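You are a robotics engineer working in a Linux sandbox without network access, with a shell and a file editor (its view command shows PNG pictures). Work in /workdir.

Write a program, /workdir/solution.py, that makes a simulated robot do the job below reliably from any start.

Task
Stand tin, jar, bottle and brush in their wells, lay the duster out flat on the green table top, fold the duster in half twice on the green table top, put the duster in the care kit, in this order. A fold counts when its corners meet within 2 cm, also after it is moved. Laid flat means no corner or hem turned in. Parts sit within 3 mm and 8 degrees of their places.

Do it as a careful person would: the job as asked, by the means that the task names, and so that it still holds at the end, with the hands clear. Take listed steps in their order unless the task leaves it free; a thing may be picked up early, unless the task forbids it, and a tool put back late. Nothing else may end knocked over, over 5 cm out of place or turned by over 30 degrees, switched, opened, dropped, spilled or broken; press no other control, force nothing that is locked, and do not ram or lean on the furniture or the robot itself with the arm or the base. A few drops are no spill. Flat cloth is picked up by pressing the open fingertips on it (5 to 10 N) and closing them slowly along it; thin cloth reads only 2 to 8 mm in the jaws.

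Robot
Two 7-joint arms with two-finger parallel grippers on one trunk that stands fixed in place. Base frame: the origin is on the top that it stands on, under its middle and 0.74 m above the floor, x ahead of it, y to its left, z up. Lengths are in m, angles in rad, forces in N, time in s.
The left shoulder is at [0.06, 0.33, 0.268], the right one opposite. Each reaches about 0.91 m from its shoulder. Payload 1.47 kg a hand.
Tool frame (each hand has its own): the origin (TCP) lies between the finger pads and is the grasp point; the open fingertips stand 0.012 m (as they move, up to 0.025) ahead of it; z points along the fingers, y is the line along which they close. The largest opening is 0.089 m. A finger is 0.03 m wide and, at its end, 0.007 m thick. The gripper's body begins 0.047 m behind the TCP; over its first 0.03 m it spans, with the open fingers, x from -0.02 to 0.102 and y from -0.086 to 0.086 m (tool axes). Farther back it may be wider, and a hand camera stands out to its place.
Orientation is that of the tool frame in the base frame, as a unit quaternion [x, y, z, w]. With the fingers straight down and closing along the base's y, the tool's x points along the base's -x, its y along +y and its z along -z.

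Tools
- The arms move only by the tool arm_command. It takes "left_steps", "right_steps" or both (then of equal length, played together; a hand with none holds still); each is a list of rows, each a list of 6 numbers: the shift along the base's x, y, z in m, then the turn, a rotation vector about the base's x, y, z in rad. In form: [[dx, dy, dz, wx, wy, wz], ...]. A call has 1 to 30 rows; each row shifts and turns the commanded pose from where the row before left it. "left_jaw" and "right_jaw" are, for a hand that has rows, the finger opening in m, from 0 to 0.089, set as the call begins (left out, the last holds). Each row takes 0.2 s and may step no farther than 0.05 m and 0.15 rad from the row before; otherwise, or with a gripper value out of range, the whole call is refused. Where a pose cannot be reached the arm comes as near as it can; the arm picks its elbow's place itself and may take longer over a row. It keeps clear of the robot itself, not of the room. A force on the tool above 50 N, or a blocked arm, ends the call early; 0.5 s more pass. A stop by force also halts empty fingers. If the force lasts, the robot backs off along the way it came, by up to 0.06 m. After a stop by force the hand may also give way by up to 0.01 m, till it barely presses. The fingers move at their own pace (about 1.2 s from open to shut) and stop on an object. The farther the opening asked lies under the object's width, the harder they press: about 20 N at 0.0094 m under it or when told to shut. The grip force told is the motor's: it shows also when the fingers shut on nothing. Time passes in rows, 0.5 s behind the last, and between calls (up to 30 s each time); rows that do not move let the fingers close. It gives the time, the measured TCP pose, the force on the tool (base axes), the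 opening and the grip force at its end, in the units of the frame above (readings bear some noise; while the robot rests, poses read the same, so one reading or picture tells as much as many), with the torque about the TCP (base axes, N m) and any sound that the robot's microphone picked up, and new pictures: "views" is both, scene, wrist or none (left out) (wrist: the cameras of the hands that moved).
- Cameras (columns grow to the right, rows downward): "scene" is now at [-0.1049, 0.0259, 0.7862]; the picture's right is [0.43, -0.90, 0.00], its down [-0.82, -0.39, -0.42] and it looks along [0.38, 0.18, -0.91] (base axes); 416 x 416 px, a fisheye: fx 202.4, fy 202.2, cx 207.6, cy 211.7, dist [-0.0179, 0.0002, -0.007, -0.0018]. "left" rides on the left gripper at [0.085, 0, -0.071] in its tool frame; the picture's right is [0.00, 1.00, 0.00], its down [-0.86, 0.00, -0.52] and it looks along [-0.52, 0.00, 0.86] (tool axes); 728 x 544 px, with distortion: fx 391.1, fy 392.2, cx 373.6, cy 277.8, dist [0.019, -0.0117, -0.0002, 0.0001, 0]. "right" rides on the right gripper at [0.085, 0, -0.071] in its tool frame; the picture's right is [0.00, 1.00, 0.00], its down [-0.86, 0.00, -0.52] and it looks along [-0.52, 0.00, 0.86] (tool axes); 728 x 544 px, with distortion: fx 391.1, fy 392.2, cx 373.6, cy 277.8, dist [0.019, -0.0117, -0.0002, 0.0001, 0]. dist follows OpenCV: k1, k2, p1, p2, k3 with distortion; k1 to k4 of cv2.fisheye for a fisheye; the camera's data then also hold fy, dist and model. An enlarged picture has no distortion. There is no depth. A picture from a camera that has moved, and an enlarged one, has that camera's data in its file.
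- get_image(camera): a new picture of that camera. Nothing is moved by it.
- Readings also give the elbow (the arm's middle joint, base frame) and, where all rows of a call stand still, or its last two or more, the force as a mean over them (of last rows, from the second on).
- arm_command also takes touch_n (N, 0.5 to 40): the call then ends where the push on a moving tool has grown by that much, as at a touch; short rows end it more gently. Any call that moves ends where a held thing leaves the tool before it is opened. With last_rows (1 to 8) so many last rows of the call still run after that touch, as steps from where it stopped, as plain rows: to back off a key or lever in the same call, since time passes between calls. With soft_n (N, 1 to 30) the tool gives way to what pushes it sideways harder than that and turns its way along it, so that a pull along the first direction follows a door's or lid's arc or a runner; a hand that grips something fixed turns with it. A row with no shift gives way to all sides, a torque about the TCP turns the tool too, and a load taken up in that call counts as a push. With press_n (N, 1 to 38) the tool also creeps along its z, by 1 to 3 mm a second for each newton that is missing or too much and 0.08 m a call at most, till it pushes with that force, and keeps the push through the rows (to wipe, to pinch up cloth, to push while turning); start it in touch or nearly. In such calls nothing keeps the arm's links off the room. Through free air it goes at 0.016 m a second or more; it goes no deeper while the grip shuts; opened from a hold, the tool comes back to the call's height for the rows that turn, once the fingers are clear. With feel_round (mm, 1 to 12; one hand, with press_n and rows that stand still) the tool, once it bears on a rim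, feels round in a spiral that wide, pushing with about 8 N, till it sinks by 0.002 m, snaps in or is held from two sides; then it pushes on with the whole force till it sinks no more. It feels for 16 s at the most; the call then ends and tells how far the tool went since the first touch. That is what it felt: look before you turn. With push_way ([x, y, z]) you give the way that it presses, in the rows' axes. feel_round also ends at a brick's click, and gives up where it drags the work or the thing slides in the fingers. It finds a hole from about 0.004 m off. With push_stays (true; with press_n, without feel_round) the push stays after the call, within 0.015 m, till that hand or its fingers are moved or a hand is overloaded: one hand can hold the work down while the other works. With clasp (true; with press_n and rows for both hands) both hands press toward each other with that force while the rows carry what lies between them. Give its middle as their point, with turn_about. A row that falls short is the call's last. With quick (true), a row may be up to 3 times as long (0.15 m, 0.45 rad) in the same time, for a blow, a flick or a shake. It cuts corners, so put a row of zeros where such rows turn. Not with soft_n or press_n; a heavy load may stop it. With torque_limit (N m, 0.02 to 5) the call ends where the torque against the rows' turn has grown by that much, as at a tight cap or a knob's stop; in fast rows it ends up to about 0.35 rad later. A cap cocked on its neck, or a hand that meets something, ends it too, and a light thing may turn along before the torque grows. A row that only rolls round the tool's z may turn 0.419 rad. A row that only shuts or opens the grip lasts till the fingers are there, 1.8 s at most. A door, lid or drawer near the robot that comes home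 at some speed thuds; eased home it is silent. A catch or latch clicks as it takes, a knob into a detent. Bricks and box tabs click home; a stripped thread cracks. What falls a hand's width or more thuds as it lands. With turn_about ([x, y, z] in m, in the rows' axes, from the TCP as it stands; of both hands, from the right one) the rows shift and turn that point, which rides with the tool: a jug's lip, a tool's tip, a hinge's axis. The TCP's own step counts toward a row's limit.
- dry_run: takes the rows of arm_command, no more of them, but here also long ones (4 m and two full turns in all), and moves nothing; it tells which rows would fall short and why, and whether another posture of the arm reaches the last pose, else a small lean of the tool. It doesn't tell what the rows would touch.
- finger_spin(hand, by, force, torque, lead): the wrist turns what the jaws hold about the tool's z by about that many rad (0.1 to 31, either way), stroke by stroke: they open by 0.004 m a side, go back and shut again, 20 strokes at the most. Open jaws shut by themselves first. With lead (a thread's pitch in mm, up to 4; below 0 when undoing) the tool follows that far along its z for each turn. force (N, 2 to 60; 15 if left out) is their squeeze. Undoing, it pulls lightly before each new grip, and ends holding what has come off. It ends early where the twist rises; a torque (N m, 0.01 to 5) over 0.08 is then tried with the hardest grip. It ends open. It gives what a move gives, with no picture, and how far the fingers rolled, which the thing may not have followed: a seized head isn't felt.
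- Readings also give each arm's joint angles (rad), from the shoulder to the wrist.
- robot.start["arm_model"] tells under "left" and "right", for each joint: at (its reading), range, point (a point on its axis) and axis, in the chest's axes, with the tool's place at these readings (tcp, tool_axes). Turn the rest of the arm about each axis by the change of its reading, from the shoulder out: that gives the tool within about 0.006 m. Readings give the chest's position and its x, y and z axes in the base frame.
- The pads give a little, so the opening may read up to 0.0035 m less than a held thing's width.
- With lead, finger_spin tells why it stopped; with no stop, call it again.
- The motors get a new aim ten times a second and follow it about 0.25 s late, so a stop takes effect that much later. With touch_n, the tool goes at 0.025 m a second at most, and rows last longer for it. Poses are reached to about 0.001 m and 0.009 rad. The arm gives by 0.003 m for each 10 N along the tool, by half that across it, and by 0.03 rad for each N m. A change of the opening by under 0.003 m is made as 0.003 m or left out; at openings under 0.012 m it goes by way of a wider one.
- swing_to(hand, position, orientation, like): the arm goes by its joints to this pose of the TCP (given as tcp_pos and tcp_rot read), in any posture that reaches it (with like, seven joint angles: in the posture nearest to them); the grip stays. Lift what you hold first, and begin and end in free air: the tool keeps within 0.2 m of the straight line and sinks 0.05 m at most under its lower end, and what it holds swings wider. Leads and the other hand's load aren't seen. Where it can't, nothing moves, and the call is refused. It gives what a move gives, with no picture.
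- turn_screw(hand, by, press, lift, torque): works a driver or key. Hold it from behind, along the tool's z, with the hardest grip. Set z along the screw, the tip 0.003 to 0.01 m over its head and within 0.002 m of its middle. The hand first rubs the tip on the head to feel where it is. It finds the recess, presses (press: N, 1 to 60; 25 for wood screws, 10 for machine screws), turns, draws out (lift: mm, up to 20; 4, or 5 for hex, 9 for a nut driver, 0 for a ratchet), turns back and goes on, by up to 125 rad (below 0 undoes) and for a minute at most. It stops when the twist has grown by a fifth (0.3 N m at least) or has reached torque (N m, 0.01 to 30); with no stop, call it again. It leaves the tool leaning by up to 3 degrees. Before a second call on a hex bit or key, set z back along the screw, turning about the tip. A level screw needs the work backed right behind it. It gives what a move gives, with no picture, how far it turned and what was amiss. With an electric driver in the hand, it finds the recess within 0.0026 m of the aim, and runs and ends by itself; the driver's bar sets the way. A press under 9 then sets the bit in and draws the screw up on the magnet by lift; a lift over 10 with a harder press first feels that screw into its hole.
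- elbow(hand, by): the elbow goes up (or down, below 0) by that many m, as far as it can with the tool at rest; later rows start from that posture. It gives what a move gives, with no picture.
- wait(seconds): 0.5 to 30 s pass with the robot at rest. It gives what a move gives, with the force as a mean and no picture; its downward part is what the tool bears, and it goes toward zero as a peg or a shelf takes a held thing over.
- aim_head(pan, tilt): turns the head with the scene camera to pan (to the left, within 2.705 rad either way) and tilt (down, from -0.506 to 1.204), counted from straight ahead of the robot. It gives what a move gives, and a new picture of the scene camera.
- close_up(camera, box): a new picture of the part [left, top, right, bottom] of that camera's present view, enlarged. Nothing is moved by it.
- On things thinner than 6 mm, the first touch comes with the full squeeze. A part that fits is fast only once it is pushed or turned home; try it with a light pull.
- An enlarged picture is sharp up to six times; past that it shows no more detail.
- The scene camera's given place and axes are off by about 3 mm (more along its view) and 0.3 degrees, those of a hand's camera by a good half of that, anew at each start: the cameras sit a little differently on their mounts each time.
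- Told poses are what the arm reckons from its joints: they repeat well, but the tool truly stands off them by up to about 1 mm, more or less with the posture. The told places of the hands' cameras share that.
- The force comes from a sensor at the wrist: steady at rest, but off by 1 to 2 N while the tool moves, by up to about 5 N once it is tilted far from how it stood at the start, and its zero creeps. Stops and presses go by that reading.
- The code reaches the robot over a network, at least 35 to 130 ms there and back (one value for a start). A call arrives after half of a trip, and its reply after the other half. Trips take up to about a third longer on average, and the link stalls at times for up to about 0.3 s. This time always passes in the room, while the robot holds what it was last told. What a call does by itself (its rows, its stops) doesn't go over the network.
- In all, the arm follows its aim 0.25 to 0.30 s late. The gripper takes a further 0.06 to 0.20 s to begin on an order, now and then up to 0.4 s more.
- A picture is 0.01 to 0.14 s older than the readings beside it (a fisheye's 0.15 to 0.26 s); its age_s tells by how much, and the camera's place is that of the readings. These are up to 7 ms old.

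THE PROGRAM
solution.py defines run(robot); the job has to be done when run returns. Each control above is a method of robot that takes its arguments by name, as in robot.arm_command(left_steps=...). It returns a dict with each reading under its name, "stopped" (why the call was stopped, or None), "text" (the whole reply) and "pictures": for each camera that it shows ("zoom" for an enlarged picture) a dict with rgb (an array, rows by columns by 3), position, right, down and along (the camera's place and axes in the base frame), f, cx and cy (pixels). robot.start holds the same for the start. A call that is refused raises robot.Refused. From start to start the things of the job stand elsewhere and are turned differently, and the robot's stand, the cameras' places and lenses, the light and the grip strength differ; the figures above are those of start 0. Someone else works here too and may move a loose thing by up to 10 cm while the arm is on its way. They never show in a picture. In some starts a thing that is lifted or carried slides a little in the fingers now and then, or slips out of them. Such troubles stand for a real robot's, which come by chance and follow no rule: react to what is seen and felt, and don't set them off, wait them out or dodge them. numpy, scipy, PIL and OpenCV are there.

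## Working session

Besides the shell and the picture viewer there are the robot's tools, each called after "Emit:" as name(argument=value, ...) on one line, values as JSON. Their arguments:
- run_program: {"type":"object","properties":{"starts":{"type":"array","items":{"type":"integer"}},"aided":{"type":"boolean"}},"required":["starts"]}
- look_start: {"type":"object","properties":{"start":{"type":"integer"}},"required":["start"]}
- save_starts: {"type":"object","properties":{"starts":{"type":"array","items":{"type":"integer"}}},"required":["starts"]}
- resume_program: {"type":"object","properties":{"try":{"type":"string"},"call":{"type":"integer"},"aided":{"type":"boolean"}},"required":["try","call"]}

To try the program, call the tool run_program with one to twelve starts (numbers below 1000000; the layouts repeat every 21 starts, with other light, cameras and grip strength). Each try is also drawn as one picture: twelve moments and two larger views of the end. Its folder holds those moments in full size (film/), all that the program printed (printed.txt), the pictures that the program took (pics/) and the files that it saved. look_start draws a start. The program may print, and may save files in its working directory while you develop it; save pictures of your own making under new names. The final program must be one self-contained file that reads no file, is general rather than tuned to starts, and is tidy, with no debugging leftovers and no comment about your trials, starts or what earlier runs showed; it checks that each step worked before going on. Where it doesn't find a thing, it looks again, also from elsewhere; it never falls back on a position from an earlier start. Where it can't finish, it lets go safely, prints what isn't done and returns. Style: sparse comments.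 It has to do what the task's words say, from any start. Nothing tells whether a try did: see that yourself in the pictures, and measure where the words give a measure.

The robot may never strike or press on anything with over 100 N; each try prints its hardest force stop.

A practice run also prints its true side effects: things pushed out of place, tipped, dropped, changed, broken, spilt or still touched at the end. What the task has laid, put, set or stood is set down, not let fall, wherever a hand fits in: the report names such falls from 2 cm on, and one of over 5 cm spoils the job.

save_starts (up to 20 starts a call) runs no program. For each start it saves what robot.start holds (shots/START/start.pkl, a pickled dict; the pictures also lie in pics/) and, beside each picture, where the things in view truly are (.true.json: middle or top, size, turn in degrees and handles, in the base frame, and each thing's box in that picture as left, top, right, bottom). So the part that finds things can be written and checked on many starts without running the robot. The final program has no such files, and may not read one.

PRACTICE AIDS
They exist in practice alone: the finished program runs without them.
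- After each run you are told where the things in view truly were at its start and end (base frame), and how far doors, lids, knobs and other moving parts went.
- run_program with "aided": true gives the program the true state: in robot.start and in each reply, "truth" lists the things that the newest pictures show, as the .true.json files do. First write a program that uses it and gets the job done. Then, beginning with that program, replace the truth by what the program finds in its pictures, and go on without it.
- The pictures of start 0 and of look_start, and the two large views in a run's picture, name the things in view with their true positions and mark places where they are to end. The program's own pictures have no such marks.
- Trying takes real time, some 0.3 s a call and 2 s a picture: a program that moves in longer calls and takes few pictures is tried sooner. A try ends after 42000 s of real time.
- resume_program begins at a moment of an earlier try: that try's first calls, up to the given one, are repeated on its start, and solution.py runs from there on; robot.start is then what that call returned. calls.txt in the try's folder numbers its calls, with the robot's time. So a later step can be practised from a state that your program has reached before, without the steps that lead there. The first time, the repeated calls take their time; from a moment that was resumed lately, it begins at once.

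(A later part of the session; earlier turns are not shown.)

```bash
cd /workdir && ls && wc -l src/*.py && cat src/10_head.py src/20_arm.py
```

```text
dev
pics
runs
shots
solution.py
src
start0
viz
  109 src/10_head.py
  142 src/20_arm.py
  270 src/30_rig.py
  173 src/40_view.py
  135 src/45_models.py
  146 src/50_lookout.py
  278 src/60_items.py
  161 src/65_outline.py
  236 src/70_hands.py
  188 src/80_flatten.py
  184 src/85_fold.py
    7 src/90_run.py
 2029 total
"""Pack a leather care kit: four things into their wells, then the duster laid flat, folded twice and put in."""
import contextlib
import copy
import functools
import itertools

import cv2
import numpy as np
from scipy import ndimage
from scipy.optimize import least_squares
from scipy.spatial.distance import cdist
from scipy.spatial.transform import Rotation

HANDS = ("left", "right")
UP = np.array([0.0, 0.0, 1.0])
STILL = [0.0] * 6


class Retry(Exception):
    """A step went wrong in a way that a new look may mend."""


class GiveUp(Exception):
    """The job cannot be finished."""


def other(hand):
    return "right" if hand == "left" else "left"


def wrap(angle):
    return (angle + np.pi) % (2 * np.pi) - np.pi


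def norm(v):
    return float(np.linalg.norm(v))


def unit(v):
    return np.asarray(v, float) / (np.linalg.norm(v, axis=-1, keepdims=True) + 1e-12)


def heading(angle):
    return np.array([np.cos(angle), np.sin(angle)])


def angle_of(v):
    return float(np.arctan2(v[1], v[0]))


def perp(v):
    v = np.asarray(v)
    return np.stack([-v[..., 1], v[..., 0]], -1)


def cross2(a, b):
    return a[..., 0] * b[..., 1] - a[..., 1] * b[..., 0]


def at(xy, z):
    xy = np.asarray(xy, float)[..., :2]
    return np.concatenate([xy, np.broadcast_to(z, xy.shape[:-1])[..., None]], -1)


def turned(rotvec):
    return cv2.Rodrigues(np.asarray(rotvec, float))[0]


def rotvec_of(R):
    return Rotation.from_matrix(R).as_rotvec()


def placed(points, pose):
    """Points of a thing's own frame, for the thing at pose (x, y, yaw)."""
    points = np.array(points, float)
    points[..., :2] = points[..., :1] * heading(pose[2]) + points[..., 1:2] * perp(heading(pose[2])) + pose[:2]
    return points


def local(points, pose):
    d = np.asarray(points, float)[..., :2] - pose[:2]
    return np.stack([d @ heading(pose[2]), d @ perp(heading(pose[2]))], -1)


def down(yaw, pitch=0.0):
    """Fingers down, the camera's side toward yaw; pitch tips the fingers toward that side."""
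    return turned(yaw * UP) @ turned([0, -pitch, 0]) @ np.diag([1.0, -1.0, -1.0])


def upright(xy, yaw=0.0, z=0.0):
    return at(xy, z), turned(yaw * UP)


def lean(R):
    return float(np.arccos(np.clip(abs(R[2, 2]), 0, 1)))


def compose(a, b):
    return a[0] + a[1] @ b[0], a[1] @ b[1]


def inverse(a):
    return -a[1].T @ a[0], a[1].T


def tip_length(opening):
    return np.sqrt(0.055 ** 2 - (opening / 2 - 0.009) ** 2) - 0.03


# ---------------------------------------------------------------- arms and clearance

def beads(*bars):
    """Spheres (x, y, z, radius) along bars given as (start, end, radius, count)."""
    return np.vstack([np.c_[np.linspace(a, b, n), np.full(n, r)] for a, b, r, n in bars])


def hand_spheres(p, R, opening):
    w, tip = opening / 2, tip_length(opening)
    bars = [((0.045, 0, -0.095), (0.075, 0, -0.078), 0.01, 3), ((0.086, 0, -0.066), (0.086, 0, -0.066), 0.021, 1),
            ((0, -0.02, -0.105), (0, 0.02, -0.105), 0.04, 2)]
    for s in (-1, 1):
        bars += [((-0.011, s * (w + 0.003), tip - 0.004), (0.011, s * (w + 0.003), tip - 0.004), 0.004, 4),
                 ((-0.008, s * (w + 0.006), tip - 0.02), (0.008, s * (w + 0.006), tip - 0.02), 0.008, 2),
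                 ((0, s * (w + 0.012), tip - 0.04), (0, s * (w + 0.024), tip - 0.064), 0.015, 3),
                 ((0, s * (w / 2 + 0.044), -0.068), (0, s * 0.045, -0.09), 0.018, 2)]
    s = beads(*bars)
    s[:, :3] = s[:, :3] @ R.T + p
    return s


TRUNK = beads(((0, 0, 0.03), (0, 0, 0.09), 0.05, 3), ((0.04, 0, 0.12), (0.04, 0, 0.12), 0.035, 1),
              ((-0.005, 0, 0.13), (-0.11, 0, 0.76), 0.028, 18))
ARM_BEADS = 27
LENS = np.array([0.085, 0.0, -0.071])


def gap(a, b):
    return float((cdist(a[:, :3], b[:, :3]) - a[:, 3:] - b[:, 3]).min()) if len(a) and len(b) else 1.0


class Arm:
    def __init__(self, model, chest):
        self.q0, self.limits = np.array(model["at"]), np.array(model["range"])
        self.points, self.axes = np.array(model["point"]) + chest, unit(model["axis"])
        self.tcp = np.array(model["tcp"]) + chest
        self.tool = Rotation.from_matrix(np.array(model["tool_axes"]).T).as_matrix()
        self.shoulder = self.points[1]
        self.side = np.sign(self.shoulder[1])

    def fk(self, q):
        R, t, P, A = np.eye(3), np.zeros(3), np.empty((7, 3)), np.empty((7, 3))
        for i in range(7):
            P[i], A[i] = R @ self.points[i] + t, R @ self.axes[i]
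            R = R @ turned(self.axes[i] * (q[i] - self.q0[i]))
            t = P[i] - R @ self.points[i]
        return R @ self.tcp + t, R @ self.tool, P, A

    def bearing(self, p):
        return angle_of(np.asarray(p)[:2] - self.shoulder[:2])

    def reach(self, p):
        return norm(np.asarray(p)[:2] - self.shoulder[:2])

    def converge(self, q, p, R, swivel=None, rounds=6):
        """Least joint motion from q to the pose; with swivel, the elbow leans that far toward the trunk."""
        for _ in range(rounds):
            p0, R0, P, A = self.fk(q)
            J = np.vstack([np.cross(A, p0 - P).T, 0.3 * A.T])
            e = np.r_[p - p0, 0.3 * cv2.Rodrigues(R @ R0.T)[0].ravel()]
            if swivel is not None:
                ahead = unit(P[5] - P[1])
                normal = turned(self.side * swivel * ahead) @ unit(np.cross(UP, ahead))
                J = np.vstack([J, 0.3 * (np.cross(A, P[3] - P) @ normal) * (np.arange(7) < 3)])
                e = np.r_[e, -0.2 * normal @ (P[3] - P[1])]
            if norm(e) < 3e-4:
                return q
            dq = J.T @ np.linalg.solve(J @ J.T + 1e-5 * np.eye(len(e)), e)
            q = q + dq * min(1.0, 0.4 / np.abs(dq).max())
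        return None

    def posture(self, p, R, swivel):
        """Elbow-up joint angles for a pose, or None."""
        wrist = p - 0.247 * R[:, 2]
        far = np.clip(self.reach(wrist) / 0.65, 0, 1)
        q = np.array([-self.side * self.bearing(wrist), 1.6 * far ** 2 - 0.7, 0.0, 2.9 - 1.7 * far, 0.0, 1.0, 0.0])
        q[6] = rotvec_of(self.fk(q)[1].T @ R)[2] * np.sign(self.axes[6] @ self.tool[:, 2])
        q = self.converge(q, p, R, swivel, 30)
        if q is None:
            return None
        q = np.r_[wrap(q[:3]), q[3], wrap(q[4]), q[5], wrap(q[6])]
        flipped = np.r_[wrap(q[0] + np.pi), -q[1], wrap(q[2] + np.pi), q[3:]]
        return min((q, flipped), key=lambda v: abs(v[0]) + abs(v[2]))

    def swivel(self, q):
        P = self.fk(q)[2]
        ahead = unit(P[5] - P[1])
        aside = unit(np.cross(UP, ahead))
        return self.side * np.arctan2((P[1] - P[3]) @ aside, (P[3] - P[1]) @ np.cross(ahead, aside))

    def tucked(self, q):
        """The left elbow can swing out to the wall or in to the trunk: a posture nearer the middle, or None."""
        swivel = self.swivel(q) if self.side > 0 else 0.0
        if abs(q[1]) < 0.4 and swivel > (0.15 if q[3] < 2.85 else 0.35):
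            return self.converge(q, *self.fk(q)[:2], swivel + 0.2 + 0.7 * (0.4 - abs(q[1])), 20)
        if swivel > 0.7 and gap(self.spheres(q, 0.0)[0][5:], TRUNK) < 0.052:
            return self.converge(q, *self.fk(q)[:2], swivel - 0.18, 20)

    def advance(self, q, p, R):
        tucked = self.tucked(q)
        return self.converge(q if tucked is None else tucked, p, R)

    def slack(self, q):
        return float(min((q - self.limits[:, 0]).min(), (self.limits[:, 1] - q).min(), q[3] - 0.5, 3.13 - q[3]))

    def spheres(self, q, opening):
        """Spheres of the upper arm, of the forearm and of the hand."""
        p, R, P, A = self.fk(q)
        S, E, W = P[1], P[3], P[5]
        up, fore = unit(P[2] - S), A[4] * np.sign(A[4] @ (W - E))
        s, e, bend = -0.095 * self.side * A[1], 0.095 * self.side * A[3], W - 0.26 * fore
        upper = beads((at(S, 0.04), S, 0.048, 6), (S + s, S + s + 0.11 * up, 0.046, 3),
                      (S + 0.13 * up, E, 0.048, 4), (E + e / 2, E + e, 0.046, 2))
        lower = beads((bend + e, bend, 0.045, 3), (W - 0.2 * fore, W, 0.044, 5),
                      (P[6] - 0.09 * R[:, 2], P[6] + 0.02 * R[:, 2], 0.041, 4))
        return upper, lower, hand_spheres(p, R, opening)


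def line(start, *stops, step=0.04, turn=0.13, long_way=False, least=1):
    """Poses along straight legs, without the start; long_way turns the other way about the vertical."""
    poses, (p0, R0) = [], start
    for p, R in stops:
        yaw = wrap(angle_of(R[:, 1]) - angle_of(R0[:, 1]))
        if long_way and abs(yaw) > 0.5:
            yaw -= 2 * np.pi * np.sign(yaw)
        rest = rotvec_of(turned(-yaw * UP) @ R @ R0.T)
        n = int(max(least, np.ceil(norm(p - p0) / step), np.ceil((np.hypot(yaw, norm(rest)) + abs(rest[2])) / turn)))
        poses += [(p0 + (p - p0) * t, turned(yaw * t * UP) @ turned(rest * t) @ R0) for t in np.arange(1, n + 1) / n]
        p0, R0 = p, R
    return poses


def together(start, *stops, **pace):
    """Paths of equal length for the hands of these {hand: pose} stops."""
    paths = {hand: [] for hand in start}
    for a, b in zip((start,) + stops, stops):
        count = max(len(line(a[hand], b[hand], **pace)) for hand in start)
        for hand in start:
            paths[hand] += line(a[hand], b[hand], least=count, **pace)
    return paths
```

```bash
cd /workdir && cat src/30_rig.py
```

```text
KIT_HALF, KIT_TOP = np.array([0.1525, 0.102]), 0.03
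TRAY, TRAY_HALF, TRAY_FLOOR = np.array([0.0505, 0.0]), np.array([0.095, 0.095]), 0.005
INSERT, INSERT_HALF, INSERT_TOP = np.array([-0.0985, 0.0]), np.array([0.047, 0.095]), 0.024
WELL_FLOOR, WELL_PLAY = 0.012, 0.00075


class Rig:
    """The robot, with what is known of the room and moves that keep clear of it."""

    def __init__(self, robot):
        self.robot, self.state = robot, dict(robot.start)
        chest = np.array(self.state["chest position"])
        self.arms = {h: Arm(self.state["arm_model"][h], chest) for h in HANDS}
        self.aims = {hand: self.pose(hand) for hand in HANDS}
        self.table = None
        self.kit, self.berth, self.leeway = None, 0.0, 0.0
        self.things = {}

    def call(self, name, **arguments):
        reply = getattr(self.robot, name)(**arguments)
        self.state.update(reply)
        if "clock" in reply:
            for hand in HANDS:
                self.follow(hand, reply.get("stopped") or "press_n" in arguments)
        if "passed its limit" in reply["text"]:
            hand = "left" if "(left hand)" in reply["text"] else "right"
            self.things[f"bump {len(self.things)}"] = hand_spheres(*self.pose(hand), self.opening(hand))
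            raise Retry(f"the {hand} hand met something")
        if "was blocked" in reply["text"]:
            raise Retry("an arm was blocked")
        return reply

    def follow(self, hand, lost):
        """Rows add to the commanded pose, and the readings scatter round it: keep a mean."""
        (p, R), (now, S) = self.aims[hand], self.pose(hand)
        turn = rotvec_of(S @ R.T)
        share = 1.0 if lost or norm(now - p) > 0.0025 or norm(turn) > 0.02 else 0.25
        self.aims[hand] = p + share * (now - p), turned(share * turn) @ R

    def pose(self, hand):
        return np.array(self.state[hand + "_tcp_pos"]), Rotation.from_quat(self.state[hand + "_tcp_rot"]).as_matrix()

    def joints(self, hand):
        return np.array(self.state[hand + "_joint angles"])

    def opening(self, hand):
        return self.state[hand + "_opening"]

    def force(self, hand):
        return np.array(self.state[hand + "_contact_force"])

    def ground(self, s):
        """Height of what lies under each sphere."""
        if self.kit is None:
            return np.zeros(len(s))
        where, r = local(s, self.kit), s[:, 3:]
        height = np.where((np.abs(where) < KIT_HALF + r + self.berth).all(1), KIT_TOP, 0.0)
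        height[(np.abs(where - TRAY) < TRAY_HALF - r).all(1)] = TRAY_FLOOR
        height[(np.abs(where - INSERT) < INSERT_HALF - r).all(1)] = INSERT_TOP
        return height

    def room(self, hand, q, opening, partner=None, ignore=None):
        """Spare clearance of a posture, below zero where it is too near to anything."""
        arm = self.arms[hand]
        upper, lower, tool = arm.spheres(q, opening)
        if partner is None:
            partner = self.body(other(hand))
        moving = np.vstack([upper[5:], lower, tool])
        things = [s for name, s in self.things.items() if name != ignore]
        wide = min(self.table[3] - 0.005 - (moving[:, 1] + moving[:, 3]).max(),
                   gap(moving, TRUNK) - 0.015, gap(upper[5:], TRUNK) - 0.032, gap(moving, partner) - 0.01,
                   gap(tool, partner[:ARM_BEADS]) - 0.035, gap(moving[:-len(tool)], partner[ARM_BEADS:]) - 0.035,
                   gap(np.vstack([lower[3:], tool]), upper[:9]) - 0.01)
        return min(wide + self.leeway, (arm.slack(q) - 0.04) / 10,
                   (tool[:, :2] - tool[:, 3:] - [-0.06, min(self.table[2], -0.4) - 0.11]).min(),
                   self.table[1] + 0.12 - (tool[:, 0] + tool[:, 3]).max(),
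                   gap(tool, np.vstack(things)) - 0.004 if things else 1.0,
                   (tool[:, 2] - tool[:, 3] * 0.9 - self.ground(tool)).min() + 0.002,
                   (lower[:, 2] - lower[:, 3]).min() - 0.05)

    def body(self, hand, q=None, opening=None):
        return np.vstack(self.arms[hand].spheres(self.joints(hand) if q is None else q,
                                                 self.opening(hand) if opening is None else opening))

    def trace(self, hand, q, poses, opening, partner=None, ignore=None):
        """The postures along a path, or None if one is out of reach or too near to something."""
        partner = self.body(other(hand)) if partner is None else partner
        floor, postures = min(0.0, self.room(hand, q, opening, partner, ignore) - 0.001), []
        for p, R in poses:
            q = self.arms[hand].advance(q, p, R)
            if q is None or self.room(hand, q, opening, partner, ignore) < floor:
                return None
            postures.append(q)
        return postures

    def trace_both(self, paths, start=None, opening=0.01, strict=False, give=0.0):
        """The postures at the end of paths played together, or None."""
        def room():
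            return min(self.room(hand, q[hand], opening, self.body(other(hand), q[other(hand)], opening)) for hand in paths)

        q = {hand: self.joints(hand) for hand in HANDS} | (start or {})
        floor = 0.0 if strict else min(-give, room() - 0.001)
        for poses in zip(*paths.values()):
            for hand, pose in zip(paths, poses):
                q[hand] = self.arms[hand].advance(q[hand], *pose)
                if q[hand] is None:
                    return None
            if room() < floor:
                return None
        return q

    def postures(self, hand, p, R, opening, partner=None, ignore=None):
        for swivel in (0.8, 1.0, 0.55, 0.3, 0.0, -0.3) if hand == "left" else (0.0, -0.35, 0.35, -0.7, 0.7):
            q = self.arms[hand].posture(p, R, swivel)
            if q is None:
                return
            if self.room(hand, q, opening, partner, ignore) >= 0:
                yield q

    def set_elbow(self, hand, q):
        now, wanted = (self.arms[hand].fk(v)[2][3, 2] for v in (self.joints(hand), q))
        self.call("elbow", hand=hand, by=float(wanted - now))

    def rows_ahead(self, path):
        """Tuck the left elbow in if need be; gives how many poses of its path it can follow before it needs that again."""
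        arm, q = self.arms["left"], self.joints("left")
        tucked = arm.tucked(q)
        if tucked is not None and self.room("left", tucked, self.opening("left")) > -0.01:
            self.set_elbow("left", tucked)
            q = self.joints("left")
        limit, slack = max(self.table[3], self.leftmost(q) + 0.002), min(-0.01, arm.slack(q) - 0.02)
        for count, pose in enumerate(path, 1):
            q = arm.converge(q, *pose)
            if q is None or self.leftmost(q) > limit or arm.slack(q) < slack:
                if count == 1:
                    raise Retry("the left arm could meet the wall")
                return count - 1
            if arm.tucked(q) is not None:
                return count
        return len(path)

    def leftmost(self, q):
        spheres = self.body("left", q)[5:ARM_BEADS]
        return (spheres[:, 1] + spheres[:, 3]).max()

    def glide(self, paths, jaws=None, **options):
        """Follow poses with one hand or both; the paths are of equal length."""
        stops = [dict(zip(paths, poses)) for poses in zip(*paths.values())]
        paths = together({hand: self.aims[hand] for hand in paths}, *stops, step=0.049, turn=0.148)
        while True:
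            count = self.rows_ahead(paths["left"][:30]) if "left" in paths else 30
            arguments = {hand + "_jaw": float(w) for hand, w in (jaws or {}).items()}
            for hand, path in paths.items():
                chain = [self.aims[hand]] + path[:count]
                rows = np.array([np.r_[b[0] - a[0], rotvec_of(b[1] @ a[1].T)] for a, b in zip(chain, chain[1:])])
                rows[0] /= max(1.0, norm(rows[0, :3]) / 0.0495, norm(rows[0, 3:]) / 0.149)
                arguments[hand + "_steps"], self.aims[hand] = rows.tolist(), chain[-1]
            reply = self.call("arm_command", **arguments, **options)
            paths, jaws = {hand: path[count:] for hand, path in paths.items()}, None
            if reply["stopped"] or not all(paths.values()):
                return reply

    def move(self, hand, p, R=None, step=0.04, jaw=None, **options):
        start = self.aims[hand]
        path = line(start, (np.asarray(p, float), start[1] if R is None else R), step=step)
        return self.glide({hand: path}, None if jaw is None else {hand: jaw}, **options)

    def shift(self, hand, by, **options):
        return self.move(hand, self.aims[hand][0] + by, **options)

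    def set_jaws(self, jaws, rows=1, **options):
        arguments = {hand + "_steps": [STILL] * rows for hand in jaws}
        return self.call("arm_command", **arguments, **{hand + "_jaw": float(w) for hand, w in jaws.items()}, **options)

    def arrived(self, hand, p, R, within=0.006):
        now = self.pose(hand)
        return norm(now[0] - p) < within and norm(rotvec_of(now[1] @ R.T)) < 0.06

    def travel(self, hand, p, R, jaw=None, suits=lambda q: True):
        """Take an empty hand to a pose, in a posture that suits what is to follow. False if there is no way."""
        def go(*goal):
            return self.go_straight(hand, *goal) or self.go_by_joints(hand, *goal)

        def squeeze(*goal):
            self.leeway = 0.01
            try:
                return go(*goal)
            finally:
                self.leeway = 0.0

        arm, goal = self.arms[hand], (np.asarray(p, float), R, jaw, suits)
        if go(*goal):
            return True
        if not any(suits(q) for q in self.postures(hand, *goal[:2], jaw or self.opening(hand))):
            return False
        hubs = [(at(arm.shoulder[:2] + 0.36 * heading(way), 0.25), down(way)) for way in (arm.bearing(p), -0.2 * arm.side)]
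        return (self.get_clear(hand) and go(*goal) or any(go(*hub) and go(*goal) for hub in hubs)
                or squeeze(*goal) or any(squeeze(*hub) and squeeze(*goal) for hub in hubs))

    def get_clear(self, hand):
        """Ease a cramped arm away from what it is near, by small moves. False if none was needed or found."""
        def room(q):
            return -1.0 if q is None else self.room(hand, q, self.opening(hand)) + 0.002 * min(arm.slack(q), 0.4)

        arm, moved = self.arms[hand], False
        for _ in range(6):
            (p, R), q = self.aims[hand], self.joints(hand)
            steps = [(p + 0.02 * unit(way), R) for way in itertools.product((-1, 0, 1), (-1, 0, 1), (0, 1)) if any(way)]
            step = max(steps + [(p, turned(yaw * UP) @ R) for yaw in (-0.25, 0.25)],
                       key=lambda pose: room(arm.converge(q, *pose)) + 0.05 * pose[0][2])
            raised = arm.converge(q, p, R, arm.swivel(q) - np.clip(arm.swivel(q), -0.2, 0.2), 20) if abs(arm.swivel(q)) > 0.35 else q
            gains = [room(v) - room(q) for v in (arm.converge(q, *step), raised)]
            if room(q) > 0.02 or max(gains) < 0.001:
                break
            moved = True
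            if gains[0] > gains[1]:
                self.move(hand, *step)
            else:
                self.set_elbow(hand, raised)
        return moved

    def go_straight(self, hand, p, R, jaw=None, suits=lambda q: True):
        start, opening = self.pose(hand), max(self.opening(hand), jaw or 0.0)
        near = norm(start[0][:2] - p[:2]) < 0.03 and norm(rotvec_of(R @ start[1].T)) < 0.4
        for level, long_way in itertools.product((0.0,) * near + (0.14, 0.22), (False, True)):
            top = max(level, min(start[0][2], p[2]))
            stops = [(at(start[0], top), start[1])] * bool(start[0][2] < top - 0.005)
            stops += [(at(p, top), R)] * bool(p[2] < top - 0.005)
            path = line(start, *stops, (p, R), long_way=long_way)
            postures = self.trace(hand, self.joints(hand), path, opening)
            if postures and self.room(hand, postures[-1], jaw or opening) >= 0 and suits(postures[-1]):
                self.glide({hand: path}, None if jaw is None else {hand: jaw})
                return self.arrived(hand, p, R) and suits(self.joints(hand))
        return False

    def go_by_joints(self, hand, p, R, jaw=None, suits=lambda q: True):
        opening = jaw or self.opening(hand)
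        for level in (0.17, 0.24, 0.32):
            top = (at(p, max(p[2], level)), R)
            descent = line(top, (p, R))
            for q in self.postures(hand, *top, opening):
                postures = self.trace(hand, q, descent, opening)
                if postures and suits(postures[-1]) and self.swing(hand, q, *top, level):
                    if self.trace(hand, self.joints(hand), descent, opening):
                        self.move(hand, p, R, jaw=jaw)
                        return self.arrived(hand, p, R) and suits(self.joints(hand))
        return False

    def swing(self, hand, goal, p, R, level):
        start, opening, partner = self.pose(hand), self.opening(hand), self.body(other(hand))
        rise = line(start, (at(start[0], max(start[0][2], level)), start[1]))
        postures = self.trace(hand, self.joints(hand), rise, opening)
        if not postures:
            return False
        q, arm = postures[-1], self.arms[hand]
        floor = min(0.0, self.room(hand, q, opening) - 0.002)
        for t in np.linspace(0, 1, 14):
            between = q + t * (goal - q)
            if self.room(hand, between, opening, partner) < floor or arm.fk(between)[0][2] < 0.13:
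                return False
        if start[0][2] < level - 0.005:
            self.glide({hand: rise})
        try:
            self.call("swing_to", hand=hand, position=p.tolist(), like=goal.tolist(),
                      orientation=Rotation.from_matrix(R).as_quat().tolist())
        except self.robot.Refused:
            return False
        return self.arrived(hand, p, R)
```

```bash
cd /workdir && cat src/40_view.py src/45_models.py src/50_lookout.py
```

```text
# ---------------------------------------------------------------- pictures

TABLE_GREEN = np.float32([112, 140, 117])
# Bands of log(red / green), log(blue / green) and brightness, once the table has been given its true colour.
COLOURS = {
    "table": ((-0.40, -0.11), (-0.36, -0.03), (45, 230)),
    "cream": ((0.00, 0.18), (-0.42, -0.11), (50, 330)),
    "well": ((0.00, 0.40), (-0.70, -0.10), (15, 200)),
    "leather": ((0.18, 1.00), (-0.50, 0.00), (10, 150)),
    "label": ((-0.07, 0.09), (-0.17, 0.02), (150, 330)),
    "white": ((-0.11, 0.09), (-0.20, 0.08), (90, 330)),
    "black": ((-0.15, 0.15), (-0.20, 0.20), (-20, 145)),
    "yellow": ((-0.04, 0.24), (-1.60, -0.36), (105, 330)),
    "amber": ((0.35, 1.50), (-2.00, -0.40), (15, 125)),
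    "band": ((-1.60, -0.30), (-0.70, -0.10), (15, 150)),
    "wood": ((0.095, 0.30), (-0.50, -0.18), (100, 330)),
    "tan": ((-0.04, 0.30), (-0.50, -0.07), (70, 330)),
    "orange": ((0.24, 1.20), (-2.50, -0.52), (30, 330)),
    "warm": ((0.08, 1.20), (-2.50, 0.00), (30, 330)),
}


def within(value, band, soft):
    return np.clip(np.minimum(value - band[0], band[1] - value) / soft + 0.5, 0, 1)


class View:
    def __init__(self, picture, mount=np.zeros(6)):
        axes = Rotation.from_matrix(np.array([picture[k] for k in ("right", "down", "along")]).T).as_matrix()
        self.eye, self.axes = picture["position"] + axes @ mount[:3], axes @ turned(mount[3:])
        self.focal = np.array([picture["f"], picture.get("fy", picture["f"])])
        self.centre = np.array([picture["cx"], picture["cy"]])
        self.dist, self.fisheye = picture.get("dist", np.zeros(5)), picture.get("model") == "fisheye"
        rgb = picture["rgb"].astype(np.float32) + 1
        green = (rgb[..., 1] > 1.1 * rgb[..., 0]) & (rgb[..., 1] > 1.04 * rgb[..., 2]) & (rgb[..., 1] > 70) \
            & (rgb[..., 1] < 1.5 * rgb[..., 0])
        self.gain = TABLE_GREEN / np.median(rgb[green], 0) if green.mean() > 0.01 else np.ones(3, np.float32)
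        self.rgb = rgb * self.gain
        self.grey, self.red = self.rgb.mean(2), 3 * (self.rgb[..., 0] - self.rgb[..., 1])
        r, g, b = cv2.split(cv2.GaussianBlur(self.rgb, (0, 0), 0.7))
        self.tones = np.log(r / g), np.log(b / g), (r + g + b) / 3
        self.maps, self.clear = {"any": np.ones_like(self.grey)}, np.ones_like(self.grey)

    def behind(self, spheres):
        """The same view, with what these spheres hide left out."""
        view, turns = copy.copy(self), np.linspace(0, 2 * np.pi, 12, endpoint=False)[:, None]
        view.clear = self.clear.copy()
        for sphere in spheres:
            way = sphere[:3] - self.eye
            if norm(way) > 1.2 * sphere[3] and way @ self.axes[:, 2] > 0.3 * norm(way):
                a = unit(np.cross(way, self.axes[:, 0] + 0.01))
                rim = sphere[:3] + 1.1 * sphere[3] * (np.cos(turns) * a + np.sin(turns) * np.cross(unit(way), a))
                cv2.fillConvexPoly(view.clear, self.project(rim).clip(-3000, 3000).round().astype(np.int32), 0.0)
        return view

    def colour(self, name):
        if name not in self.maps:
            if name.startswith("not "):
                self.maps[name] = 1 - self.colour(name[4:])
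            else:
                bands = zip(self.tones, COLOURS[name], (0.05, 0.07, 30))
                self.maps[name] = np.prod([within(*band) for band in bands], 0)
        return self.maps[name]

    def project(self, points):
        c, k = (np.asarray(points, float) - self.eye) @ self.axes, self.dist
        if self.fisheye:
            r = np.hypot(c[..., :1], c[..., 1:2]) + 1e-12
            t = np.minimum(np.arctan2(r, c[..., 2:]), 1.6)
            n = c[..., :2] / r * t * np.polyval([k[3], k[2], k[1], k[0], 1], t * t)
        else:
            n = c[..., :2] / np.maximum(c[..., 2:], 1e-4)
            r2 = np.minimum((n * n).sum(-1, keepdims=True), 2.5)
            tangential = np.array([k[3], k[2]])
            n = n * (np.polyval([k[4], k[1], k[0], 1], r2) + 2 * (n @ tangential)[..., None]) + r2 * tangential
        return n * self.focal + self.centre

    def pixels(self, image, uv, outside=0.0):
        shape = uv.shape[:-1]
        flat = np.clip(uv.reshape(-1, 2), -9, 9999).astype(np.float32)
        padded = np.resize(flat, (len(flat) // 512 + 1, 512, 2))
        values = cv2.remap(image, padded, None, cv2.INTER_LINEAR, borderValue=outside)
        return values.reshape((-1,) + image.shape[2:])[:len(flat)].reshape(shape + image.shape[2:])

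    def sample(self, name, points):
        """How far the points have this colour, and how far they are in sight."""
        uv = self.project(points)
        seen = self.pixels(self.clear, uv)
        return self.pixels(self.colour(name), uv) * seen, seen


class Edge:
    """A line on a thing, with the way to its brighter (or redder) side and the colours on either side."""

    def __init__(self, points, toward, bright, dark, shown=True, red=False):
        keep = np.broadcast_to(shown, len(points))
        self.points, self.along = points[keep], unit(np.gradient(points, axis=0))[keep]
        self.toward = np.broadcast_to(toward, points.shape)[keep]
        self.bright, self.dark, self.red = bright, dark, red

    def seek(self, view, p, R, reach):
        """Model points in sight, their normals in the picture, where the edge lies and whether it was found."""
        world = self.points @ R.T + p
        uv = view.project(world)
        along = unit(view.project(world + 1e-4 * self.along @ R.T) - uv)
        normal = perp(along)
        normal *= np.sign(((view.project(world + 1e-4 * self.toward @ R.T) - uv) * normal).sum(1))[:, None]
        offsets = np.arange(-reach - 4, reach + 4.1, 0.5)
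        across = uv[:, None] + offsets[:, None] * normal[:, None]
        clear = view.pixels(view.clear, across)[:, np.abs(offsets) <= 4].min(1) > 0.99
        profile = sum(view.pixels(view.red if self.red else view.grey, across + k * along[:, None]) for k in (-1.5, 0, 1.5)) / 3
        stroke = self.dark == "stroke"
        slope = ndimage.gaussian_filter1d(profile, 2.0, axis=1, order=1 + stroke, mode="nearest") * (1 + 3 * stroke)
        probe = int(np.clip(0.004 * view.focal[0] / norm(world[0] - view.eye), 4, 6))
        score = np.sqrt(np.maximum(slope, 0)) * np.roll(view.pixels(view.colour(self.bright), across), -probe, 1)
        score *= np.roll(view.pixels(view.colour(self.bright if stroke else self.dark), across), probe, 1)
        score *= (slope >= np.roll(slope, 1, 1)) & (slope >= np.roll(slope, -1, 1)) & (np.abs(offsets) <= reach)
        best = (score * (1 - 0.4 * np.abs(offsets) / reach)).argmax(1).clip(1, len(offsets) - 2)
        rows = np.arange(len(uv))
        a, b, c = (slope[rows, best + k] for k in (-1, 0, 1))
        offset = offsets[best] + 0.25 * np.clip((a - c) / (a - 2 * b + c - 1e-9), -1, 1)
        found = (score[rows, best] > 0.6) & (b > 0.8)
        return [v[clear] for v in (self.points, normal, uv + offset[:, None] * normal, found)]


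def fit_edges(view, model, p, R, spread, reaches=(14, 6, 3), axes=np.eye(3)):
    """Refine a pose by a model's edges. Gives the pose, the share of edge points in sight that agree, their count."""
    def pose(x):
        return p + axes @ x[:3], turned(axes @ x[3:]) @ R

    def misses(x):
        q, S = pose(x)
        return ((view.project(points[found] @ S.T + q) - targets[found]) * normals[found]).sum(1)

    x, spread = np.zeros(6), np.asarray(spread, float)
    for reach in reaches:
        q, S = pose(x)
        parts = [edge.seek(view, q, S, reach) for edge in model((view.eye - q) @ S) if len(edge.points)]
        points, normals, targets, found = (np.concatenate(part) for part in zip(*parts))
        if found.sum() < 8:
            return p, R, 0.0, 0
        for _ in range(6):
            miss = misses(x)
            J = np.array([(misses(x + 1e-6 * e) - miss) / 1e-6 for e in np.eye(6)]).T
            weight = 1 / (miss ** 2 + (reach / 5) ** 2)
            x = x - np.linalg.solve(J.T * weight @ J + np.diag(spread ** -2), J.T * weight @ miss + x / spread ** 2)
    agree = int((np.abs(misses(x)) < 1.5).sum())
    return *pose(x), agree / len(found), agree


def plan_grid(centre, half, cell):
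    steps = [np.arange(-round(h / cell), round(h / cell) + 1) * cell for h in np.broadcast_to(half, 2)]
    return np.stack(np.meshgrid(*steps, indexing="ij"), -1) + centre


def match(view, patches, size, yaws, grid, base=0.0, count=3):
    """The best places (score, x, y, yaw) for a pattern of patches, each given as (height, colour, outline test)."""
    cell = grid[1, 0, 0] - grid[0, 0, 0]
    offsets, score = plan_grid(0.0, size, cell), np.ones((len(yaws),) + grid.shape[:2], np.float32)
    for z, colour, covers in patches:
        hits, seen = view.sample(colour, at(grid, base + z))
        for k, yaw in enumerate(yaws):
            kernel = covers(local(offsets, np.array([0, 0, yaw]))).astype(np.float32)
            hit, shown = (cv2.filter2D(m, -1, kernel / kernel.sum(), borderType=cv2.BORDER_CONSTANT) for m in (hits, seen))
            score[k] *= np.maximum(hit, 0) / np.maximum(shown, 0.6)
    best, places = score.max(0), []
    for _ in range(count):
        i = np.unravel_index(best.argmax(), best.shape)
        places.append((float(best[i]), np.r_[grid[i], yaws[score[:, i[0], i[1]].argmax()]]))
        best[np.linalg.norm(grid - grid[i], axis=-1) < 0.025] = 0
    return places


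# ---------------------------------------------------------------- the things, each in its own frame

def ring(radius, z, count=60):
    out = at(heading(np.linspace(0, 2 * np.pi, count, endpoint=False)).T, 0.0)
    return radius * out + z * UP, out


def rounded_box(half, corner, z, spacing=0.002):
    centres = (np.array(half) - corner) * np.array([[1, 1], [-1, 1], [-1, -1], [1, -1]])
    points, normals = [], []
    for k, (centre, following) in enumerate(zip(centres, np.roll(centres, -1, 0))):
        out = heading((k + np.linspace(0, 1, 7)) * np.pi / 2).T
        run = np.linspace(centre, following, int(norm(centre - following) / spacing) + 2)[1:-1]
        points += [centre + corner * out, run + corner * out[-1]]
        normals += [out, np.tile(out[-1], (len(run), 1))]
    return at(np.vstack(points), z), at(np.vstack(normals), 0.0)


def facing(points, normals, eye, least=0.2):
    return (unit(at(eye - points, 0.0)) * normals).sum(1) > least


def annulus(inner, outer):
    return lambda p: np.abs(np.linalg.norm(p, axis=-1) - (inner + outer) / 2) <= (outer - inner) / 2


def box(half, centre=0.0):
    return lambda p: (np.abs(p - centre) <= half).all(-1)


def frame(half, width):
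    return lambda p: box(np.add(half, width))(p) & ~box(half)(p)


def tin_edges(eye):
    return [Edge(*ring(0.0205, 0.02835), "label", "stroke")]


def jar_edges(eye):
    disc, out = ring(0.01715, 0.0423)
    edges = [Edge(disc, -out, "yellow", "not yellow")]
    if norm(eye[:2]) > 0.35 * eye[2]:
        for radius, z, way in ((0.02035, 0.0299, -UP), (0.0205, 0.0018, UP)):
            points = ring(radius, z)[0]
            edges.append(Edge(points, way, "amber", "not amber", facing(points, out, eye, 0.5), red=True))
    return edges


def bottle_edges(eye):
    neck, out = ring(0.00937, 0.0679, 40)
    edges = [Edge(neck, -UP, "white", "black", facing(neck, out, eye))]
    if norm(eye[:2]) < 0.25 * eye[2]:
        shoulder, out = ring(0.017, 0.057)
        return edges + [Edge(shoulder, -out, "white", "not white")]
    for z, way in ((0.016, -UP), (0.0498, UP)):
        points, out = ring(0.01724, z)
        edges.append(Edge(points, way, "white", "band", facing(points, out, eye, 0.4)))
    for side in (-1, 1):
        out = at(heading(angle_of(eye) + side * np.arccos(0.00937 / max(norm(eye[:2]), 0.01))), 0.0)
        edges.append(Edge(0.00937 * out + np.linspace(0.07, 0.08, 6)[:, None] * UP, out, "not black", "black"))
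    return edges


def brush_edges(eye):
    top, out = rounded_box((0.03755, 0.017), 0.0084, 0.0358)
    low = at(top, 0.0182)
    return [Edge(top, -out, "tan", "any", ~facing(top, out, eye, -0.05), red=True),
            Edge(low, UP - out, "tan", "not wood", facing(low, out, eye, 0.05))]


class Item:
    def __init__(self, name, width, length, height, well, tip, edges, patches, bars):
        self.name, self.width, self.length, self.height = name, width, length, height
        self.well, self.tip, self.edges, self.patches = np.array(well), tip, edges, patches
        self.round, self.beads = width == length, beads(*bars)
        self.yaws = np.zeros(1) if self.round else np.arange(0, np.pi, np.pi / 18)

    def spheres(self, p, R):
        return np.c_[self.beads[:, :3] @ R.T + p, self.beads[:, 3]]


def hoop(radius, z, bead):
    return [(p, p, bead, 1) for p in ring(radius - bead, z, 10)[0]]


ITEMS = [
    Item("tin", 0.052, 0.052, 0.028, (-0.0865, -0.062), 0.017, tin_edges,
         [(0.028, "label", annulus(0, 0.022)), (0.028, "not label", annulus(0.029, 0.035))],
         hoop(0.026, 0.009, 0.009) + hoop(0.026, 0.02, 0.009) + [((0, 0, 0.014), (0, 0, 0.014), 0.014, 1)]),
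    Item("jar", 0.041, 0.041, 0.042, (-0.0765, 0.064), 0.023, jar_edges,
         [(0.042, "yellow", annulus(0, 0.016)), (0.042, "not yellow", annulus(0.02, 0.026))],
         hoop(0.0205, 0.009, 0.009) + hoop(0.0205, 0.034, 0.009) + [((0, 0, 0.021), (0, 0, 0.021), 0.0205, 1)]),
    Item("bottle", 0.034, 0.034, 0.084, (-0.1225, 0.066), 0.033, bottle_edges,
         [(0.083, "black", annulus(0, 0.007)), (0.061, "white", annulus(0.011, 0.0155)),
          (0.058, "not white", annulus(0.021, 0.027))],
         [((0, 0, 0.015), (0, 0, 0.051), 0.0175, 4), ((0, 0, 0.068), (0, 0, 0.076), 0.0105, 2)]),
    Item("brush", 0.034, 0.075, 0.036, (-0.0985, 0.001), 0.021, brush_edges,
         [(0.036, "wood", box((0.034, 0.014))), (0.03, "not wood", frame((0.042, 0.022), 0.008))],
         [((-0.029, y, z), (0.029, y, z), 0.0095, 6) for y in (-0.008, 0.008) for z in (0.009, 0.027)]),
]


def in_well(p, spare=0.0):
    return np.any([annulus(0, item.width / 2 + spare)(p - item.well) if item.round else
                   box((item.length / 2 + spare, item.width / 2 + spare), item.well)(p) for item in ITEMS], 0)


KIT_PATCHES = [(TRAY_FLOOR, "cream", box(TRAY_HALF - 0.012, TRAY)),
               (0.028, "leather", frame(KIT_HALF - 0.008, 0.009)),
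               (0.028, "leather", box((0.004, 0.09), (-0.048, 0))),
               (INSERT_TOP, "cream", lambda p: box(INSERT_HALF - 0.004, INSERT)(p) & ~in_well(p, 0.002))]


def kit_edges(eye, filled=()):
    rim, out = rounded_box(KIT_HALF, 0.015, KIT_TOP - 0.0001, 0.004)
    foot, straight = at(rim - 0.0005 * out, 0.0), np.abs(out).max(1) > 0.999
    edges = [Edge(rim, -out, "leather", "table", straight & ~facing(rim, out, eye, -0.03), red=True),
             Edge(foot, UP, "leather", "table", straight & facing(foot, out, eye, 0.03), red=True)]
    for item in (item for item in ITEMS if item.name not in filled):
        if item.round:
            (points, out), shown = ring(item.width / 2 + WELL_PLAY, INSERT_TOP, 48), True
        else:
            points, out = rounded_box(np.array([item.length, item.width]) / 2 + WELL_PLAY, 1e-4, INSERT_TOP, 0.003)
            shown = np.abs(out).max(1) > 0.999
        edges.append(Edge(points + at(item.well, 0.0), out, "cream", "well", shown))
    for centre, half, floor in ((INSERT, INSERT_HALF, INSERT_TOP), (TRAY, TRAY_HALF, TRAY_FLOOR)):
        corners = centre + half * np.array([[-1, -1], [1, -1], [1, 1], [-1, 1]])
        for start, end in zip(corners, np.roll(corners, -1, 0)):
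            inward = perp(unit(end - start))
            points = np.linspace(start, end, int(norm(end - start) / 0.004))[2:-2]
            edges.append(Edge(at(points, floor if (eye[:2] - start) @ inward > 0 else KIT_TOP), at(inward, 0.0),
                              "cream", "leather"))
    return edges


# ---------------------------------------------------------------- finding things

PARKED = {"left": ([0.36, 0.24, 0.33], down(0.0, 0.35)), "right": ([0.33, -0.385, 0.33], down(0.0, 0.35))}
OUTLOOKS = [("right", [0.33, -0.2, 0.42], down(0.0, 0.05)), ("right", [0.33, -0.2, 0.36], down(0.0, 0.6)),
            ("right", [0.27, -0.06, 0.33], down(0.6, 0.1)), ("right", [0.3, -0.36, 0.3], down(-0.2, -0.1)),
            ("left", [0.36, 0.2, 0.38], down(0.0, 0.1)), ("right", [0.45, -0.2, 0.3], down(1.2, 0.3)),
            ("right", [0.4, -0.25, 0.3], down(-1.2, 0.3))]


class Lookout(Rig):
    def __init__(self, robot):
        super().__init__(robot)
        self.poses, self.filled, self.mounts = {}, set(), {}
        self.cloth, self.green = np.zeros((0, 2)), False
        self.chance = np.random.default_rng(0)

    def view(self, reply, camera):
        view = View(reply["pictures"][camera], self.mounts.get(camera, np.zeros(6)))
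        return view.behind(np.vstack([self.body(hand) for hand in HANDS] + [TRUNK]))

    def look(self, camera):
        return self.view(self.call("get_image", camera=camera), camera)

    def extend_table(self, view):
        grid = plan_grid([0.3, 0.0], 0.8, 0.005)
        self.green = self.green | ndimage.binary_opening(view.sample("table", at(grid, 0.0))[0] > 0.7, iterations=3)
        labels = ndimage.label(ndimage.binary_dilation(self.green, iterations=10))[0] * self.green
        points = grid[self.green & (labels == np.bincount(labels[self.green], minlength=1).argmax())]
        if len(points) > 4000:
            self.table = np.percentile(points, [0.3, 99.7], axis=0).T.ravel()

    def find_table(self):
        self.extend_table(self.view(self.state, "scene"))
        for pan in (0.0, 0.7, -0.7):
            if self.table is None:
                self.extend_table(self.view(self.call("aim_head", pan=pan, tilt=1.15), "scene"))
        if self.table is None:
            raise GiveUp("the green table top is not in sight")

    def table_grid(self, cell):
        x0, x1, y0, y1 = self.table
        return plan_grid([(x0 + x1) / 2, (y0 + y1) / 2], [(x1 - x0) / 2 + 0.02, (y1 - y0) / 2 + 0.02], cell)

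    def park(self, hand):
        return self.arrived(hand, *PARKED[hand], 0.02) or self.travel(hand, *PARKED[hand])

    def outlook(self, hand, p, R):
        parked = self.park(other(hand))
        if not self.travel(hand, p, R) or not parked:
            self.park(other(hand))
            self.travel(hand, p, R)
        return self.look(hand)

    def fit_kit(self, view):
        """The kit's pose as this view has it, or None; the known pose follows."""
        view = view.behind([s for spheres in self.things.values() for s in spheres])

        def guesses():
            if self.kit is not None:
                yield self.kit
            for _, place in match(view, KIT_PATCHES, 0.19, np.arange(90) * np.pi / 45, self.table_grid(0.004)):
                yield place

        best = None, None, 0.0, 0
        for guess in guesses():
            fit = fit_edges(view, lambda eye: kit_edges(eye, self.filled), *upright(guess, guess[2]),
                            [0.01, 0.01, 0.005, 0.005, 0.005, 0.1], (16, 16, 8, 4, 3))
            if fit[2] > best[2] and (fit[2] > 0.6 and fit[3] > 45 or fit[2] > 0.5 and fit[3] > 120):
                best = fit
            if best[2] > 0.8:
                break
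        p, R = best[:2]
        if p is None:
            return None
        self.kit = np.r_[p[:2], angle_of(R[:, 0])]
        for item in (item for item in ITEMS if item.name in self.filled):
            self.note(item, upright(placed(item.well, self.kit), self.kit[2], WELL_FLOOR))
        return p, R

    def calibrate(self, hand, spot):
        """Find how the hand's camera sits on its mount, from views of the kit with the wrist turned."""
        corners, sightings = at(INSERT / 2 + 0.1 * heading(np.arange(4) * np.pi / 2).T, INSERT_TOP), []
        for turn in (0.0, 1.4, -1.4):
            if self.travel(hand, at(spot, 0.19), down(self.arms[hand].bearing(spot) + turn)):
                view = self.look(hand)
                kit = self.fit_kit(view)
                if kit:
                    sightings.append((view, (corners @ kit[1].T + kit[0] - view.eye) @ view.axes))

        def misses(x):
            seen = [view.eye + (x[:3] + c @ turned(x[3:6]).T) @ view.axes.T for view, c in sightings]
            return np.r_[(np.array(seen) - placed(corners, x[6:])).ravel() / 0.0004, x[:6] / 0.003]

        if sightings:
            fit = least_squares(misses, np.r_[np.zeros(6), self.kit])
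            print('mount', (fit.x[:6] * 1000).round(1), len(sightings), np.abs(fit.fun[:-6]).max())
            if np.abs(fit.fun[:-6]).max() < 4:
                self.mounts[hand], self.kit = fit.x[:6], fit.x[6:]

    def note(self, item, pose):
        self.poses[item.name], self.things[item.name] = pose, item.spheres(*pose)

    def forget(self, item):
        self.poses.pop(item.name, None)
        self.things.pop(item.name, None)

    def find(self, view, item, grid):
        """Where the item stands upright in this view, on the table or in the kit; None if it is not seen."""
        best, pose = 0.0, None
        known = self.poses.get(item.name)
        places = match(view, item.patches, 0.06, item.yaws, grid, count=4)
        for score, place in places + ([(0.5, np.r_[known[0][:2], angle_of(known[1][:, 0])])] if known else []):
            if score < 0.2 or place[0] < 0.0:
                continue
            base = 0.0
            if self.kit is not None and box(KIT_HALF)(local(place[:2], self.kit)):
                base = WELL_FLOOR if box(INSERT_HALF, INSERT)(local(place[:2], self.kit)) else TRAY_FLOOR
            ray = at(place, item.height) - view.eye
            guess = upright(place[:2] + ray[:2] * base / ray[2], place[2], base)
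            p, R, share, count = fit_edges(view, item.edges, *guess, [0.005, 0.005, 0.003, 0.005, 0.005, 0.1], (10, 5, 3))
            if share > 0.6 and count >= 24 and share + 0.3 * score > best:
                best, pose = share + 0.3 * score, upright(p, angle_of(R[:, 0]), base)
        return pose

    def survey(self, wanted):
        """Look over the table till the kit and the wanted items are found."""
        missing = {item.name for item in wanted} | {"kit"}
        for number, outlook in enumerate(OUTLOOKS):
            view = self.outlook(*outlook)
            self.extend_table(view)
            if "kit" in missing and self.fit_kit(view):
                missing.remove("kit")
            for item in ITEMS:
                if item.name not in self.filled and (number == 0 or item.name in missing):
                    pose = self.find(view, item, self.table_grid(0.002))
                    if pose:
                        self.note(item, pose)
                        missing.discard(item.name)
            if number == 0:
                grid = self.table_grid(0.01)
                self.cloth = grid[ndimage.binary_opening(view.sample("orange", at(grid, 0.015))[0] > 0.5, iterations=2)]
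            if not missing:
                break
        return missing
```

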